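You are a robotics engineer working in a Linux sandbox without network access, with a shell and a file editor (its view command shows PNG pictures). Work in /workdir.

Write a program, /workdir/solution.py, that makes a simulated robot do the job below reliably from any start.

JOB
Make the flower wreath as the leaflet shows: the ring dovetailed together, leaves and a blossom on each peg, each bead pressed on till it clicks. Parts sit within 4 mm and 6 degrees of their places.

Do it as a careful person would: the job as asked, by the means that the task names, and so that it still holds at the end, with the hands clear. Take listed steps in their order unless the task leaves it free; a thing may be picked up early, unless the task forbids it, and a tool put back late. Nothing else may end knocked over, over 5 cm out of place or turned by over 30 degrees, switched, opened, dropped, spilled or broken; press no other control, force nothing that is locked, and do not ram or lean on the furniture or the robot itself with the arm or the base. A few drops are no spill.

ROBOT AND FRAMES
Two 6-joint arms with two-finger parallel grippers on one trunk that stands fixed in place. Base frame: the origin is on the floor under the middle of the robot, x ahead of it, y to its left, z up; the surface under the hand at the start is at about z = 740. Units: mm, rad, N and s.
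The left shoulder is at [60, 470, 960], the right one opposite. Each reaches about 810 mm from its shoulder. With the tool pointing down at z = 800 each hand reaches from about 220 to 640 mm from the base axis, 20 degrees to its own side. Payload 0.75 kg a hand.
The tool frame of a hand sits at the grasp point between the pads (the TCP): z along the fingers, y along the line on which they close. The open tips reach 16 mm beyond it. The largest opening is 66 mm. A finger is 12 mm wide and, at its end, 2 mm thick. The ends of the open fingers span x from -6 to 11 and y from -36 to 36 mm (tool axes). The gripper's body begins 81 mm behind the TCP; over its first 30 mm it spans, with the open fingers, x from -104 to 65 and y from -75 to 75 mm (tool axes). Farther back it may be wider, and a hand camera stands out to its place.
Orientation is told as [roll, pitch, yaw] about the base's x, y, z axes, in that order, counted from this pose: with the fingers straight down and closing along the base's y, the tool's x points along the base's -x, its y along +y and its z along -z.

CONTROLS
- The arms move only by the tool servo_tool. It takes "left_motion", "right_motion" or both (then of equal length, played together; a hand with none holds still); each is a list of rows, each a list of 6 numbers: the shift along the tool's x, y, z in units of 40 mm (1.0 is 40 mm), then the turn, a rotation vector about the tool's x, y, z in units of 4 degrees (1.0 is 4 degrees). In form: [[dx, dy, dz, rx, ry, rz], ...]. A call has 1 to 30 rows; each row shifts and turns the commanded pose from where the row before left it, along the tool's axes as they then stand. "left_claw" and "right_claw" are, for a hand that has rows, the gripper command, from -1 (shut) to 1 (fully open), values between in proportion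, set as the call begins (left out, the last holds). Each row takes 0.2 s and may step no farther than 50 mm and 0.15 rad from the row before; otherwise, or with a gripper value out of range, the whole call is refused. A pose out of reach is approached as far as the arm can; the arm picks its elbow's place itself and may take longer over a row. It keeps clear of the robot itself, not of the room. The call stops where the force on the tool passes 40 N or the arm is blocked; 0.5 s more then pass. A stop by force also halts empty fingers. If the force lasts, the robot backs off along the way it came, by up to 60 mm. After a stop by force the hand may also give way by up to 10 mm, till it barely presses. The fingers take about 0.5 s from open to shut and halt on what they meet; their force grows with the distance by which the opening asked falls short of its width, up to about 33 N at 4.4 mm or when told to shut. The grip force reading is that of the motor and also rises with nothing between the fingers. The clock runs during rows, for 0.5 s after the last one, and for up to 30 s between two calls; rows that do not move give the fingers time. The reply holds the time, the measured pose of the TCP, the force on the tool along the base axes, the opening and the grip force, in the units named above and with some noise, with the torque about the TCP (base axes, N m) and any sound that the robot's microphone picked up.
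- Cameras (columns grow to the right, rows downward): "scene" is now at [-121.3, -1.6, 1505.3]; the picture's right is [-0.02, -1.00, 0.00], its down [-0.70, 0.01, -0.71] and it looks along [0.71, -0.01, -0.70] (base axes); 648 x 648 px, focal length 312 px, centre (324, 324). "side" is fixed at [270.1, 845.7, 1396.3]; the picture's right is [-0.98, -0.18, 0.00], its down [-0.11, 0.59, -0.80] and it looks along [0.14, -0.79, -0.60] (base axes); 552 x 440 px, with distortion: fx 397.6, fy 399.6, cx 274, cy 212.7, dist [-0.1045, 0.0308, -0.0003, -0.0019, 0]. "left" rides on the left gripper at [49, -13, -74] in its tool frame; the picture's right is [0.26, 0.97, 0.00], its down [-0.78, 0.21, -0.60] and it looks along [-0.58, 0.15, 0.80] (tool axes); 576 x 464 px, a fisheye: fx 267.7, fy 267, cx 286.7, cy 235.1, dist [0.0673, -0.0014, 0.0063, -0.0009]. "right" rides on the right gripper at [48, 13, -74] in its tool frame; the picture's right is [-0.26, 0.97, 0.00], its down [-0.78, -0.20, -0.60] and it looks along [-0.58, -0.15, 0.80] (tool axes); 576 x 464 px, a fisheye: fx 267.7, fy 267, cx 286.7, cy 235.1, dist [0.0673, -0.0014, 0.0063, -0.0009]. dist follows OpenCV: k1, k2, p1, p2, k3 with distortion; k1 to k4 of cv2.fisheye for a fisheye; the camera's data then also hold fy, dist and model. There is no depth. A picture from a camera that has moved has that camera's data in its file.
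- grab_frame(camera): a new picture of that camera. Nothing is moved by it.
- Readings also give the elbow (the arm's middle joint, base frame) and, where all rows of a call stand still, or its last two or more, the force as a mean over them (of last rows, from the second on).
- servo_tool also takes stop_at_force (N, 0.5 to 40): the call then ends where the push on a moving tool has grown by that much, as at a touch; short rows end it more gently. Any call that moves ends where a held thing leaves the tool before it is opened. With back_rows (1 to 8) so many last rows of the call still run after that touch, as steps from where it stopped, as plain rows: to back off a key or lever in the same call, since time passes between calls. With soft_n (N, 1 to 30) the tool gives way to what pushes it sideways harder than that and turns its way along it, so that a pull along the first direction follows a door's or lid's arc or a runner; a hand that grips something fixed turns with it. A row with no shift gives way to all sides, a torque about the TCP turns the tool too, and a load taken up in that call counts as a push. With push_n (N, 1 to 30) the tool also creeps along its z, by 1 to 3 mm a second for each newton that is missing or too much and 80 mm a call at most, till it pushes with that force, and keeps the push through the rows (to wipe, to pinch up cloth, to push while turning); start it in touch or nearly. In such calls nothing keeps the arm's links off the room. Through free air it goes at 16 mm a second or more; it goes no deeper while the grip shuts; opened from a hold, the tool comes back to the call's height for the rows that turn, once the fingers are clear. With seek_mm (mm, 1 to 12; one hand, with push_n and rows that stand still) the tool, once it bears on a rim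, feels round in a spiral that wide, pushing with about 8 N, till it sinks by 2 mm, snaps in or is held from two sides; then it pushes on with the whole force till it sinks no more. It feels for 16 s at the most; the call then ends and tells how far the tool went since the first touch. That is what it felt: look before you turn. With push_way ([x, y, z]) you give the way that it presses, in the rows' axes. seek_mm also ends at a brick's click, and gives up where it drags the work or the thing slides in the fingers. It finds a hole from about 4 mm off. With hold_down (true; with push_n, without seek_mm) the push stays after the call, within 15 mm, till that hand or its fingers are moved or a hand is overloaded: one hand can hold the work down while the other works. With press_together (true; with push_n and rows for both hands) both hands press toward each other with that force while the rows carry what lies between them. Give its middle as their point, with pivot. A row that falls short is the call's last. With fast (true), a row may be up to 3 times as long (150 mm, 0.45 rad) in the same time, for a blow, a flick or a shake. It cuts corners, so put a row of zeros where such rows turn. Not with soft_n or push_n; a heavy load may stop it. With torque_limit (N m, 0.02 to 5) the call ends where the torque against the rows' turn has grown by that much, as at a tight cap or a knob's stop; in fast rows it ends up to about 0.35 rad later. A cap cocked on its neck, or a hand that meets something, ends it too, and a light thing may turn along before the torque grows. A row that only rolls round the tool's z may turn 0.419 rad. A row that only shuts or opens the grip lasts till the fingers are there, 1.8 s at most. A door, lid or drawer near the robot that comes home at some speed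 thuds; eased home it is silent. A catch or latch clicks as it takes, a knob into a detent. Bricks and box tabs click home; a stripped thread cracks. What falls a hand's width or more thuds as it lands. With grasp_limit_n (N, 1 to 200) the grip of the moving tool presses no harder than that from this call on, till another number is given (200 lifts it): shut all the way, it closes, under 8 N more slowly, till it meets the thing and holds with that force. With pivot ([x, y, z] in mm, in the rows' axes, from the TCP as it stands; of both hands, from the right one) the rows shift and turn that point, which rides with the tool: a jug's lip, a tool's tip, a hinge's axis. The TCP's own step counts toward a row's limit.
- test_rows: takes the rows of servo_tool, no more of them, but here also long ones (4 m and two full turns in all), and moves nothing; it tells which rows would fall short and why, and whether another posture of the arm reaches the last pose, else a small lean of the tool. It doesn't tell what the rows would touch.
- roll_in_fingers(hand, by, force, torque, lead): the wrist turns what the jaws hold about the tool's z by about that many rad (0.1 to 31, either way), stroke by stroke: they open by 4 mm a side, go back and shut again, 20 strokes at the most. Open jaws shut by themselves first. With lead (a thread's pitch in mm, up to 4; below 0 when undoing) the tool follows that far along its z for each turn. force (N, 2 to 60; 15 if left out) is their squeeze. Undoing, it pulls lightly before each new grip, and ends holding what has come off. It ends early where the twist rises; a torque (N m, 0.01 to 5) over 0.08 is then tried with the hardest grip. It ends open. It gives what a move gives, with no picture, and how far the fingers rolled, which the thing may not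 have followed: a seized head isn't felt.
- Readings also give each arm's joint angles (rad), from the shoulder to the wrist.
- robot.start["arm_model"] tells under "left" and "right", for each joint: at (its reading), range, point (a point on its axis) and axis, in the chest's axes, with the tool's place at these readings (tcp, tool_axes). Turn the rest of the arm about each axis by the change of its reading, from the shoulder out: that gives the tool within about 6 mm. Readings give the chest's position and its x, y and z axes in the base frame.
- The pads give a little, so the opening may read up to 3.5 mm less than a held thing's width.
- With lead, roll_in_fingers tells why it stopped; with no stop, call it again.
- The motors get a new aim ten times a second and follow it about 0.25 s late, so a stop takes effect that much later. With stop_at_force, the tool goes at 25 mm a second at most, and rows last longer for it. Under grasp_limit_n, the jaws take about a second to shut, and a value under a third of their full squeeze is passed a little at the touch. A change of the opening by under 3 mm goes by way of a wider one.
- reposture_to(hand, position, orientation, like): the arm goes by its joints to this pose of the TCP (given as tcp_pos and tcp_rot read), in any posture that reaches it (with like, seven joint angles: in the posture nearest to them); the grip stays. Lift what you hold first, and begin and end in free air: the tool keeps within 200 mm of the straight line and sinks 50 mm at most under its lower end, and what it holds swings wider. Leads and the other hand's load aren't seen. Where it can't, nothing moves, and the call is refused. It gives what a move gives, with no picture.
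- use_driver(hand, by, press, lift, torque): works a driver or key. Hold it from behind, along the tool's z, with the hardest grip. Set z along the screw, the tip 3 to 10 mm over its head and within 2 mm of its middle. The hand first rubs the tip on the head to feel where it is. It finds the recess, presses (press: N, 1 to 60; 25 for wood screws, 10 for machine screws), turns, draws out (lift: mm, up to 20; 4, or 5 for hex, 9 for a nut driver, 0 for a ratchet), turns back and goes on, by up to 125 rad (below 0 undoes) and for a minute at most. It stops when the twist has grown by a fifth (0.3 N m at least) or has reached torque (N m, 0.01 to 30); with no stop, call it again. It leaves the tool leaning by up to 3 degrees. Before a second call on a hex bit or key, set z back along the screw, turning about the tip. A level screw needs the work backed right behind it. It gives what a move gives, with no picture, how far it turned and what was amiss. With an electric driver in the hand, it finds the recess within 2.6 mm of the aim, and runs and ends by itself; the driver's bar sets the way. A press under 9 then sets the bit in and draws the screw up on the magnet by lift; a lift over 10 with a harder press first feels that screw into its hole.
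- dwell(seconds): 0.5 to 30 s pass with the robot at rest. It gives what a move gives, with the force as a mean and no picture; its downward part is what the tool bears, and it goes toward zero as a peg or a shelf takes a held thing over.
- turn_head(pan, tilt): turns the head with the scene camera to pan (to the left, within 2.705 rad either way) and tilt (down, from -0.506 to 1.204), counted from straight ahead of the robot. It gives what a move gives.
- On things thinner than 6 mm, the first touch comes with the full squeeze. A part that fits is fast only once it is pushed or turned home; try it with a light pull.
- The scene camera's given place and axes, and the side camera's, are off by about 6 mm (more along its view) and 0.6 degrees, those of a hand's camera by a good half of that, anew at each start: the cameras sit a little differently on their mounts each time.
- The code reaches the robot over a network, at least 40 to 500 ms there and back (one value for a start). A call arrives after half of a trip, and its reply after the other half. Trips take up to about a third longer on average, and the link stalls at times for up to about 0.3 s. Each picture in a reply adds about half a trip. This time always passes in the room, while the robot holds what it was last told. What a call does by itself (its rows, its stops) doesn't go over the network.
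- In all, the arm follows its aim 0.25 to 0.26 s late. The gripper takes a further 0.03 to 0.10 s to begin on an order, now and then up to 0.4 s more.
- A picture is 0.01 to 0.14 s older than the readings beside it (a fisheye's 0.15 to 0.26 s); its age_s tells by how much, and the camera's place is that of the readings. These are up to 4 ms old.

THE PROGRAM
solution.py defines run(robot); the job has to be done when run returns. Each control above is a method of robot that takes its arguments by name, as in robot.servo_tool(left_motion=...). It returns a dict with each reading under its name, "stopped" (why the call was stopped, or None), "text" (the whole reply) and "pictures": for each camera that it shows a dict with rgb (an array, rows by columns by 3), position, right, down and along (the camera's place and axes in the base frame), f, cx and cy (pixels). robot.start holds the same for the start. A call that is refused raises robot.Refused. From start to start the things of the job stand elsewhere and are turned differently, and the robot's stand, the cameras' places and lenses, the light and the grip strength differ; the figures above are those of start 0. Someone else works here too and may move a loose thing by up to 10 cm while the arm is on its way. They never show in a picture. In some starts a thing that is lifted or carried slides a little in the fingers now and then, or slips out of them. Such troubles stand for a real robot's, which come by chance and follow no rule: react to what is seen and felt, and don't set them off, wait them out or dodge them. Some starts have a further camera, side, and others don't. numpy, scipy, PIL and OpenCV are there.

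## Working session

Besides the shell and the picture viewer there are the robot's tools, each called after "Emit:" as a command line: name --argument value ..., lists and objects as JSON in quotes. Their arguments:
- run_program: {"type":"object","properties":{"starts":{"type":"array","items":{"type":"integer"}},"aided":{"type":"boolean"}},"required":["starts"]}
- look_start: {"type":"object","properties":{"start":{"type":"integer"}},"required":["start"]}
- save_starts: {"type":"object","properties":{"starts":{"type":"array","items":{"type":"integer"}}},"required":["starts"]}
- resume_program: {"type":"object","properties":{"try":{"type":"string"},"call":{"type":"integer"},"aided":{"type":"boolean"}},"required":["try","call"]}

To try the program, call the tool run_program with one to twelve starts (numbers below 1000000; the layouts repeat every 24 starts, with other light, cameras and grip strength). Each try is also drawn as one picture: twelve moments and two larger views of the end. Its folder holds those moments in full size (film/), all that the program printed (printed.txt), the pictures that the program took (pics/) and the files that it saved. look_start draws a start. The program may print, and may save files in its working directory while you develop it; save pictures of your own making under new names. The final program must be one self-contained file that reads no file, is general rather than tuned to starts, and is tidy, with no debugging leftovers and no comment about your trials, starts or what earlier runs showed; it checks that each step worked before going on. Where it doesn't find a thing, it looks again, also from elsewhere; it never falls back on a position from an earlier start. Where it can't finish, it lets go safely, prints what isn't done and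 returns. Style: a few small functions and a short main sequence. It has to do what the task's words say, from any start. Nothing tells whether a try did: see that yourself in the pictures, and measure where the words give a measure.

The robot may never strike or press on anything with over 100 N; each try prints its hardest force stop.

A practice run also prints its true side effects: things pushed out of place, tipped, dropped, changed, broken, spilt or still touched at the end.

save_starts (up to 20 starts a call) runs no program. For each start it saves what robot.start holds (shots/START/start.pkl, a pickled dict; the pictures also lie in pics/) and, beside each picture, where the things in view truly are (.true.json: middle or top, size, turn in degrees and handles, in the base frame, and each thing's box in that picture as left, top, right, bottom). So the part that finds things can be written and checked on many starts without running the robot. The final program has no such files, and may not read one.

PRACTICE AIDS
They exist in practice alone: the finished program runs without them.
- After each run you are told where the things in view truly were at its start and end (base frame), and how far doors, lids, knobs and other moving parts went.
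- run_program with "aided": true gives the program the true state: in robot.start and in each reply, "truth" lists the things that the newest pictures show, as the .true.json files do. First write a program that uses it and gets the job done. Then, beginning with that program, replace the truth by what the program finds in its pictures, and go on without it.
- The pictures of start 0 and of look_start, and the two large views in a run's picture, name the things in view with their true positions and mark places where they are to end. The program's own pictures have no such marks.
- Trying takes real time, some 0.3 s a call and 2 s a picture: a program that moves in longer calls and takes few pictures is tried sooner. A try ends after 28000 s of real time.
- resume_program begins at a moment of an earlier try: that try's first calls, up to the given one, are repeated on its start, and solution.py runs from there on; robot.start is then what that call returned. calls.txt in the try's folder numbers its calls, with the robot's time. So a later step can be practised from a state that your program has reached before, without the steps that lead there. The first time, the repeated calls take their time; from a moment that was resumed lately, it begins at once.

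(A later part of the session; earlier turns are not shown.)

```bash
cd /workdir && wc -l src/*.py && ls
```

```text
  107 src/a_geometry.py
  157 src/b_parts.py
  232 src/c_vision.py
  246 src/d_arms.py
  377 src/e_world.py
  225 src/f_plan.py
  288 src/g_skills.py
  150 src/h_main.py
 1782 total
dev
log.txt
pics
runs
shots
solution.py
src
start0
tmp
```

```bash
cd /workdir && cat src/e_world.py
```

```text
# --------------------------------------------------------------------- where things are

class Belief:
    """One Kalman filter over the small errors of all that is estimated."""

    def __init__(self):
        self.P, self.nodes = np.zeros((0, 0)), []

    def add(self, node, covariance):
        node.span = np.arange(len(covariance)) + len(self.P)
        self.P = np.pad(self.P, (0, len(covariance)))
        self.nodes.append(node)
        self.loosen(node.span, covariance)

    def loosen(self, span, covariance):
        self.P[np.ix_(span, span)] += covariance

    def fade(self, span, kept, covariance):
        """Keeps a share of these errors and draws the remainder anew."""
        self.P[span] *= kept
        self.P[:, span] *= kept
        self.loosen(span, (1 - kept ** 2) * covariance)

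    def rows(self, *terms):
        """The matrix that sums up (node, slopes) terms."""
        H = np.zeros((6, len(self.P)))
        for node, slopes in terms:
            H[:, node.span] += slopes
        return H

    def replace(self, span, H):
        """From now on these errors stand for H times the errors."""
        self.P[span] = H @ self.P
        self.P[:, span] = self.P @ H.T

    def learn(self, H, weight, pull, noise=0):
        """Takes in a measurement of H times the errors, given in information form."""
        gain = self.P @ H.T @ inv(np.eye(6) + weight @ (H @ self.P @ H.T + noise))
        self.P -= gain @ weight @ (H @ self.P)
        self.P = (self.P + self.P.T) / 2
        for node in self.nodes:
            node.correct(gain[node.span] @ pull)


class Thing:
    """Something on the table. While an arm holds it, T counts from that arm's hand."""

    def __init__(self, kind, T):
        self.kind, self.T, self.solids, self.holder = kind, T, SHAPES[kind], None
        self.detours, self.failures, self.clicked, self.inspected, self.misfits = 0, 0, False, False, []
        self.size = norm(self.solids[0].outline, axis=1).max()

    def correct(self, change):
        self.T = stepped(self.T, change)

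    @property
    def pose(self):
        return self.holder.hand() @ self.T if self.holder else self.T

    @property
    def at(self):
        return self.pose[:3, 3]

    @property
    def doubtful(self):
        """What looks like a bead but can never be grasped may be none."""
        return self.kind == "bead" and self.failures > 3 and not self.clicked

    def sits(self, seat):
        """Whether it rests in this place, and a bead only once it has clicked."""
        off = inv(seat) @ self.pose
        if self.kind == "bead":
            return self.clicked and norm(off[:2, 3]) < 30
        period = 2 * pi / len(spins(self.kind))
        twist = abs((yaw_of(off) + period / 2) % period - period / 2)
        level = tilt_of(off) < (0.045 if self.solids[0] is BOARD else 0.09)
        return norm(off[:2, 3]) < 3.5 and abs(off[2, 3]) < 2.9 and twist < 0.08 and level


NUDGE, SHOVE = spread(1.5, 0.7, 1, 1.5), spread(10, 4, 7, 20)


class World:
    """The things on the table, and the cameras that keep track of them.

    wreath holds the parts that sit in their places, by kind and number round the ring.
    """

    def __init__(self, robot):
        self.robot, self.belief = robot, Belief()
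        self.head = Head(robot, self.belief)
        self.arms = [Arm(robot, self.belief, side) for side in ("left", "right")]
        self.boards, self.parts, self.fixtures = [], [], []
        self.middle, self.wreath, self.lost = np.zeros(2), {}, set()

    def of_kind(self, kind):
        return [thing for thing in self.boards + self.parts + self.fixtures if thing.kind == kind]

    def ground(self, points, parts=()):
        """The height of table, mat, tray or one of these parts under the points."""
        heights = [TABLE + (board.solids[0].beside(apply(inv(board.T), points)) < 5) * board.solids[0].high
                   for board in self.boards]
        heights += [(solid.beside(apply(inv(part.T), points)) < 0) * (part.at[2] + solid.high)
                    for part in parts for solid in part.solids if type(solid) is Plate and solid.hue]
        return np.max(heights, axis=0)

    def seen_from(self, camera, thing):
        """How the errors shift the thing against the camera."""
        terms = [] if thing.holder else [(camera, -adjoint(inv(thing.T) @ camera.eye()) @ camera.slopes())]
        return self.belief.rows((thing, np.eye(6)), *terms)

    def enter(self, kind, T, camera):
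        """Adds a thing that the camera shows about at T."""
        thing = Thing(kind, T)
        (self.parts if kind in SETS else self.boards).append(thing)
        self.belief.add(thing, spread(60, 10, 8, 30))
        sight = unit(apply(inv(T), camera.eye()[:3, 3]))
        blur = spread(2, 2, 90, 4)
        blur[:3, :3] += np.outer(sight, sight) * (25 if kind in SETS else 1e4)
        self.belief.learn(self.seen_from(camera, thing), inv(blur), np.zeros(6))
        return thing

    def level(self, thing, z, doubt=0.3):
        """The thing is known to lie flat at this height."""
        weight = inv(spread(1e4, doubt, doubt / 2, 1e4))
        self.belief.learn(self.belief.rows((thing, np.eye(6))), weight, weight @ step_to(thing.T, flat(thing.T, z)))

    def shake(self, things, covariance):
        """The things may have moved as one body, about the first of them."""
        slopes = np.vstack([adjoint(inv(thing.T) @ things[0].T) for thing in things])
        self.belief.loosen(np.concatenate([thing.span for thing in things]), slopes @ covariance @ slopes.T)

    def attach(self, thing, arm):
        self.belief.replace(thing.span, self.seen_from(arm, thing))
        thing.T, thing.holder, arm.held = inv(arm.hand()) @ thing.T, arm, thing
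        self.shake([thing], spread(1.5, 1, 3, 3))

    def detach(self, arm):
        thing = arm.held
        thing.T, thing.holder, arm.held = thing.pose, None, None
        thing.inspected, thing.misfits = False, []
        self.inherit(thing, arm)

    def inherit(self, thing, camera):
        """The thing's pose was known against the camera alone, so it takes on the camera's errors."""
        slopes = adjoint(inv(thing.T) @ camera.eye()) @ camera.slopes()
        self.belief.replace(thing.span, self.belief.rows((thing, np.eye(6)), (camera, slopes)))

    def anchor(self, arm):
        """The first look of a hand's camera: at its own fingers, the felt's colour and the boards."""
        view, hand = arm.view(), arm.hand()
        if not arm.find_fingers(view):
            return False
        view.T = arm.eye()
        arm.hide_hand(view)
        view.cast = self.felt_colour(view)
        turns = radians(grid([-14] * 3, [14] * 3, 2).reshape(-1, 3))
        errors = hand @ np.array([pose(turn=-turn) for turn in turns]) @ inv(hand)
        scores = sum(view.contrast(board.solids[0], errors @ board.T) for board in self.boards)
        arm.learn_hand(np.r_[0, 0, 0, turns[scores.argmax()]], spread(14, 14, 1.5, 1.5))
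        if sum(self.measure(board, arm, view, NUDGE / 100) for board in 2 * self.boards) < 3:
            self.belief.loosen(arm.span, arm.DOUBT)
            return False
        self.belief.loosen(arm.span, 0.01 * arm.DOUBT)
        view.cast = arm.cast = self.felt_colour(view)
        self.study(arm, view)
        return True

    def look(self, arm, *wanted):
        """Takes a picture with the hand and gives the things that it shows. The wanted are sought harder."""
        view = arm.view()
        arm.hide_hand(view)
        return self.study(arm, view, wanted)

    def expect(self, arm, thing):
        seen = self.look(arm, thing)
        if thing not in seen:
            self.miss(thing)
        return seen

    def miss(self, thing):
        self.lost.add(thing)
        raise Trouble(f"the {thing.kind} does not show where it was")

    def ring(self):
        return {k: thing for (kind, k), thing in self.wreath.items() if LAYERS[kind] == 0}

    def stack(self, k):
        """Segment number k and the parts that sit on it, from below."""
        return [thing for (_, j), thing in self.wreath.items() if j == k]

    def loose(self):
        return [thing for thing in self.parts if thing not in self.wreath.values()]

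    def lacking(self):
        """The kinds of which too few are known."""
        return {kind for kind in SETS if sum(not thing.doubtful for thing in self.of_kind(kind)) < SETS[kind]}

    def jolt(self):
        """A touch may have shifted the wreath, each of its parts, and what the hands hold."""
        if self.wreath:
            self.shake(list(self.wreath.values()), spread(0.8, 0, 0, 0.4))
        for stack in map(self.stack, self.ring()):
            self.shake(stack, spread(0.3, 0.02, 0.02, 0.4) / len(stack) ** 2)
            for thing in stack[1:]:
                self.shake([thing], spread(0.07, 0.02, 0.02, 0.3 if thing.kind == "leaf" else 1))
        for arm in self.arms:
            if arm.held:
                self.shake([arm.held], spread(0.2, 0.3, 1.5, 0.3))

    def unsettle(self, thing, covariance):
        """The thing has moved. If it is a part of the wreath, then most likely the whole wreath has."""
        if thing in self.wreath.values():
            locked = LAYERS[thing.kind] < 2
            self.shake(sorted(self.wreath.values(), key=lambda part: part is not thing),
                       covariance * (1, 1, 0, 0, 0, locked))
            covariance = NUDGE / 10 + covariance * (0, 0, 0.3, 0.3, 0.3, not locked)
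        self.shake([thing], covariance)

    def study(self, arm, view, wanted=()):
        """Measures the things in a picture, the nearest first, and seeks lacking ones. Gives those found."""
        view.T = arm.eye()
        self.hide_leaflet(view)
        eye, seen = view.T[:3, 3], set()
        things = sorted(self.parts + self.boards, key=lambda thing: (thing in self.boards, norm(thing.at - eye)))
        things = [thing for thing in things if thing in wanted or unit(eye - thing.at)[2] > 0.4]
        beads = {thing for thing in wanted if thing.kind == "bead" and not thing.holder}
        for thing in things + things:
            if thing not in seen | beads and self.measure(thing, arm, view):
                seen.add(thing)
        built = [thing for thing in things if thing in self.wreath.values() and thing.kind != "bead"]
        for thing in (*wanted, *built[:3]):
            if thing not in seen | beads and (thing in wanted or seen.isdisjoint(built)):
                seen |= {thing} if self.measure(thing, arm, view, SHOVE) else set()
        seen |= {bead for bead in beads if self.measure_bead(bead, arm, view)}
        self.lost -= seen
        return seen | (set() if arm.held else self.discover(arm, view))

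    def hide_leaflet(self, view):
        for leaflet in self.of_kind("leaflet"):
            cv2.fillPoly(view.blind, [np.int32(view.pixels(at_height(leaflet.solids[0].rim * 0.86, 0), leaflet.T))], 1)

    def covers(self, thing):
        """The solids that may hide the thing, with their poses."""
        at = thing.at
        return [(solid, other.pose) for other in self.parts
                if other is not thing and norm(other.at - at) < thing.size + other.size + (90 if other.holder else 30)
                for solid in other.solids]

    def guesses(self, thing, view, reach):
        """Poses from which to seek a thing that may be this far from its estimate."""
        T, twins = thing.pose, [other.at for other in self.of_kind(thing.kind) if other is not thing]
        found = [None]
        if reach > 7 and view.shown_share(thing.solids[0], T) > 0.5:
            found += [guess for score, guess in search(view, thing.kind, T[:2, 3] - reach, T[:2, 3] + reach, T[2, 3], 2)
                      if score > 0.2 and all(norm(at - guess[:3, 3]) > 12 for at in twins)]
        if reach > 7 and thing.holder:
            found += [thing.holder.hand() @ pose((0, 0, slide), (0, swing, 0)) @ thing.T
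                      for slide in (0, 4) for swing in np.arange(-0.6, 0.7, 0.12)]
        if thing.kind == "bead":
            return [None] + [pose(guess[:3, 3] - T[:3, 3]) @ T for guess in found[1:]]
        return found

    def measure(self, thing, arm, view, slack=None):
        """Fits the thing to the picture and learns from that. slack is how far it may have moved."""
        view.T, T = arm.eye(), thing.pose
        shown = view.shown_share(thing.solids[0], T)
        if shown < 0.15:
            return False
        H = self.seen_from(arm, thing)
        doubt = H @ self.belief.P @ H.T + (0 if slack is None else slack)
        reach = 2.5 * np.sqrt(doubt[0, 0] + doubt[1, 1])
        twin = min((norm(other.at - T[:3, 3]) for other in self.of_kind(thing.kind) if other is not thing), default=1e3)
        if reach > 7 and slack is None and (shown < 0.5 or twin < 1.3 * reach):
            return False
        fit = best_fit(view, thing.solids, T, doubt + NUDGE, self.covers(thing), self.guesses(thing, view, reach),
                       thorough=slack is not None)
        if fit.hits < 18 or fit.share < (0.45 if thing.kind in ("mat", "tray", "bead") else 0.68 if reach > 7 else 0.6):
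            return False
        noise = spread(1.5, 3, 0.7, 0.4) if thing in self.boards else spread(0.15, 0.25, 0.4, 0.15)
        if thing.kind == "bead":
            sight = apply(inv(T), view.T[:3, 3]) / 5
            noise = spread(0.3, 0.3, 60, 60) + np.pad(np.outer(sight, sight), (0, 3))
        surprise = fit.step @ fit.weight @ solve(np.eye(6) + (doubt + noise) @ fit.weight, fit.step)
        if slack is not None or surprise > 30:
            self.unsettle(thing, NUDGE if slack is None else slack)
        self.belief.learn(H, fit.weight, fit.pull, noise)
        return True

    def measure_bead(self, bead, arm, view):
        """Finds a loose bead afresh, and which way up it lies. What it rests on gives its height."""
        view.T, at = arm.eye(), bead.at
        eye, twins = view.T[:3, 3], [other.at for other in self.of_kind("bead") if other is not bead]
        places = [T[:3, 3] for score, T in search(view, "bead", at[:2] - 30, at[:2] + 30, at[2], 3) if score > 0.4
                  and all(norm(twin - T[:3, 3]) > min(10, norm(at - T[:3, 3])) for twin in twins)]
        if not places:
            return False
        at = min(places, key=lambda place: norm(place - at))
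        if unit(eye - at)[2] > 0.8 and norm(eye - at) < 175 and view.shown_share(BEAD, pose(at)) == 1:
            bead.misfits.append(bead_misfits(view, at) + 0.09 * (tilt_of(BEAD_LIES) > 0))
        lie = BEAD_LIES[np.mean(bead.misfits, 0).argmin() if bead.misfits else 0]
        fit = Fit(view, [BEAD], pose(at) @ lie, spread(4, 4, 1, 1), self.covers(bead), pose(at) @ lie)
        if fit.hits < 16:
            return False
        at, flats = fit.T[:3, 3], [part for part in self.parts if not part.holder]
        for _ in range(2):
            height = self.ground(at[None], flats)[0] + bead_height(tilt_of(lie))
            at = eye + (at - eye) * (height - eye[2]) / (at - eye)[2]
        bead.T = pose(at) @ lie
        self.belief.fade(bead.span, 0, spread(0.5, 0.5, 1, 1))
        self.inherit(bead, arm)
        return True

    def sightings(self, view, low, high):
        """Gives, the clearest first, the kind and the pose of what may be a lacking part in the picture."""
        layers = {LAYERS[kind] for kind in self.lacking()}
        found = [(score, kind, T) for kind in SETS if LAYERS[kind] in layers
                 for score, T in search(view, kind, low, high, RESTING[kind], SETS[kind] + 2)]
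        for score, kind, T in sorted(found, key=lambda one: -one[0]):
            if score > (0.36, 0.45, 0.45, 0.55)[LAYERS[kind]] and kind in self.lacking() and self.is_new(kind, T, view):
                yield kind, T

    def is_new(self, kind, T, view):
        """Whether no known part of that shape lies on the line of sight to T."""
        eye, gap = view.T[:3, 3], 0.65 * np.ptp(SHAPES[kind][0].outline, axis=0).min()
        return all(norm(np.cross(other.at - eye, unit(T[:3, 3] - eye))) > gap
                   for other in self.parts if LAYERS[other.kind] == LAYERS[kind])

    def discover(self, arm, view):
        """Enters the lacking parts whose outlines the picture shows beyond doubt. Gives them."""
        view.T, new = arm.eye(), set()
        eye = view.T[:3, 3]
        for kind, T in self.sightings(view, *np.clip([eye[:2] - 250, eye[:2] + 250], *PARTS_AREA)):
            if unit(eye - T[:3, 3])[2] > 0.6 and view.shown_share(SHAPES[kind][0], T) > 0.7:
                prior = spread(3, 3, 1, 1) if kind == "bead" else spread(8, 10, 8, 8)
                fit = best_fit(view, SHAPES[kind], T, prior, self.covers(Thing(kind, T)), [None, T], thorough=True)
                if fit.share > (0.45 if kind == "bead" else 0.72) and fit.hits > 20 and self.is_new(kind, fit.T, view):
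                    thing = self.enter(kind, fit.T, arm)
                    (self.measure_bead if kind == "bead" else self.measure)(thing, arm, view)
                    new.add(thing)
        return new

    def survey(self, pan, tilt):
        """Finds the mat, the trays and the leaflet with the head camera. Tells whether it did."""
        self.robot.turn_head(pan=pan, tilt=tilt)
        view = self.head.view()
        table = view.pixels(at_height(grid((300, -700), (680, 700), 8)[:, np.r_[:12, -12:0]], TABLE))
        view.cast = np.median(chroma(sample(view.rgb, table)), (0, 1)) - HUES["table"]
        score, mat = search(view, "mat", *BOARDS_AREA, TABLE, 1)[0]
        if score < 0.3:
            return False
        self.level(self.enter("mat", mat, self.head), TABLE)
        for side in (1, -1):
            beside = mat[:2, 3] + (0, 330 * side)
            tray = search(view, "tray", beside - 80, beside + 80, TABLE, 1)[0][1]
            self.level(self.enter("tray", tray, self.head), TABLE)
        view.cast = self.head.cast = self.felt_colour(view)
        back = mat[:2, 3] + (240, 0)
        foot = search(view, "foot", back - (40, 150), back + (60, 150), TABLE, 1)[0][1]
        self.fixtures.append(Thing("leaflet", foot @ pose((-20, 0, 0), (0, -pi / 3, 0)) @ pose((150, 0, 0))))
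        return True

    def mark_stands(self):
        """Adds to the trays the stands, on which the felt parts lie level, and the row of stands for the beads."""
        shelved = [thing for thing in self.parts if thing.kind in SYMMETRY and abs(thing.at[2] - RESTING[thing.kind]) < 4]
        for thing in shelved:
            self.level(thing, RESTING[thing.kind])
        for tray in self.of_kind("tray"):
            places = [apply(inv(tray.T), thing.at)[:2] for thing in shelved]
            places += [(x, 124) for x in range(-120, 121, 60) if tray.at[1] > self.boards[0].at[1]]
            tray.solids = SHAPES["tray"] + [Plate(disc(7, at), 10, 24) for at in places if abs(at[1]) < 150]

    def felt_colour(self, view):
        points = at_height(grid((-100, -90), (100, 90), 6), 10).reshape(-1, 3)
        pixels = np.vstack([view.pixels(points, tray.T) for tray in self.of_kind("tray")])
        colours = chroma(sample(view.rgb, pixels[view.shows(pixels)]))
        return np.median(colours[norm(colours - np.median(colours, 0), axis=1) < 0.12], 0)
```

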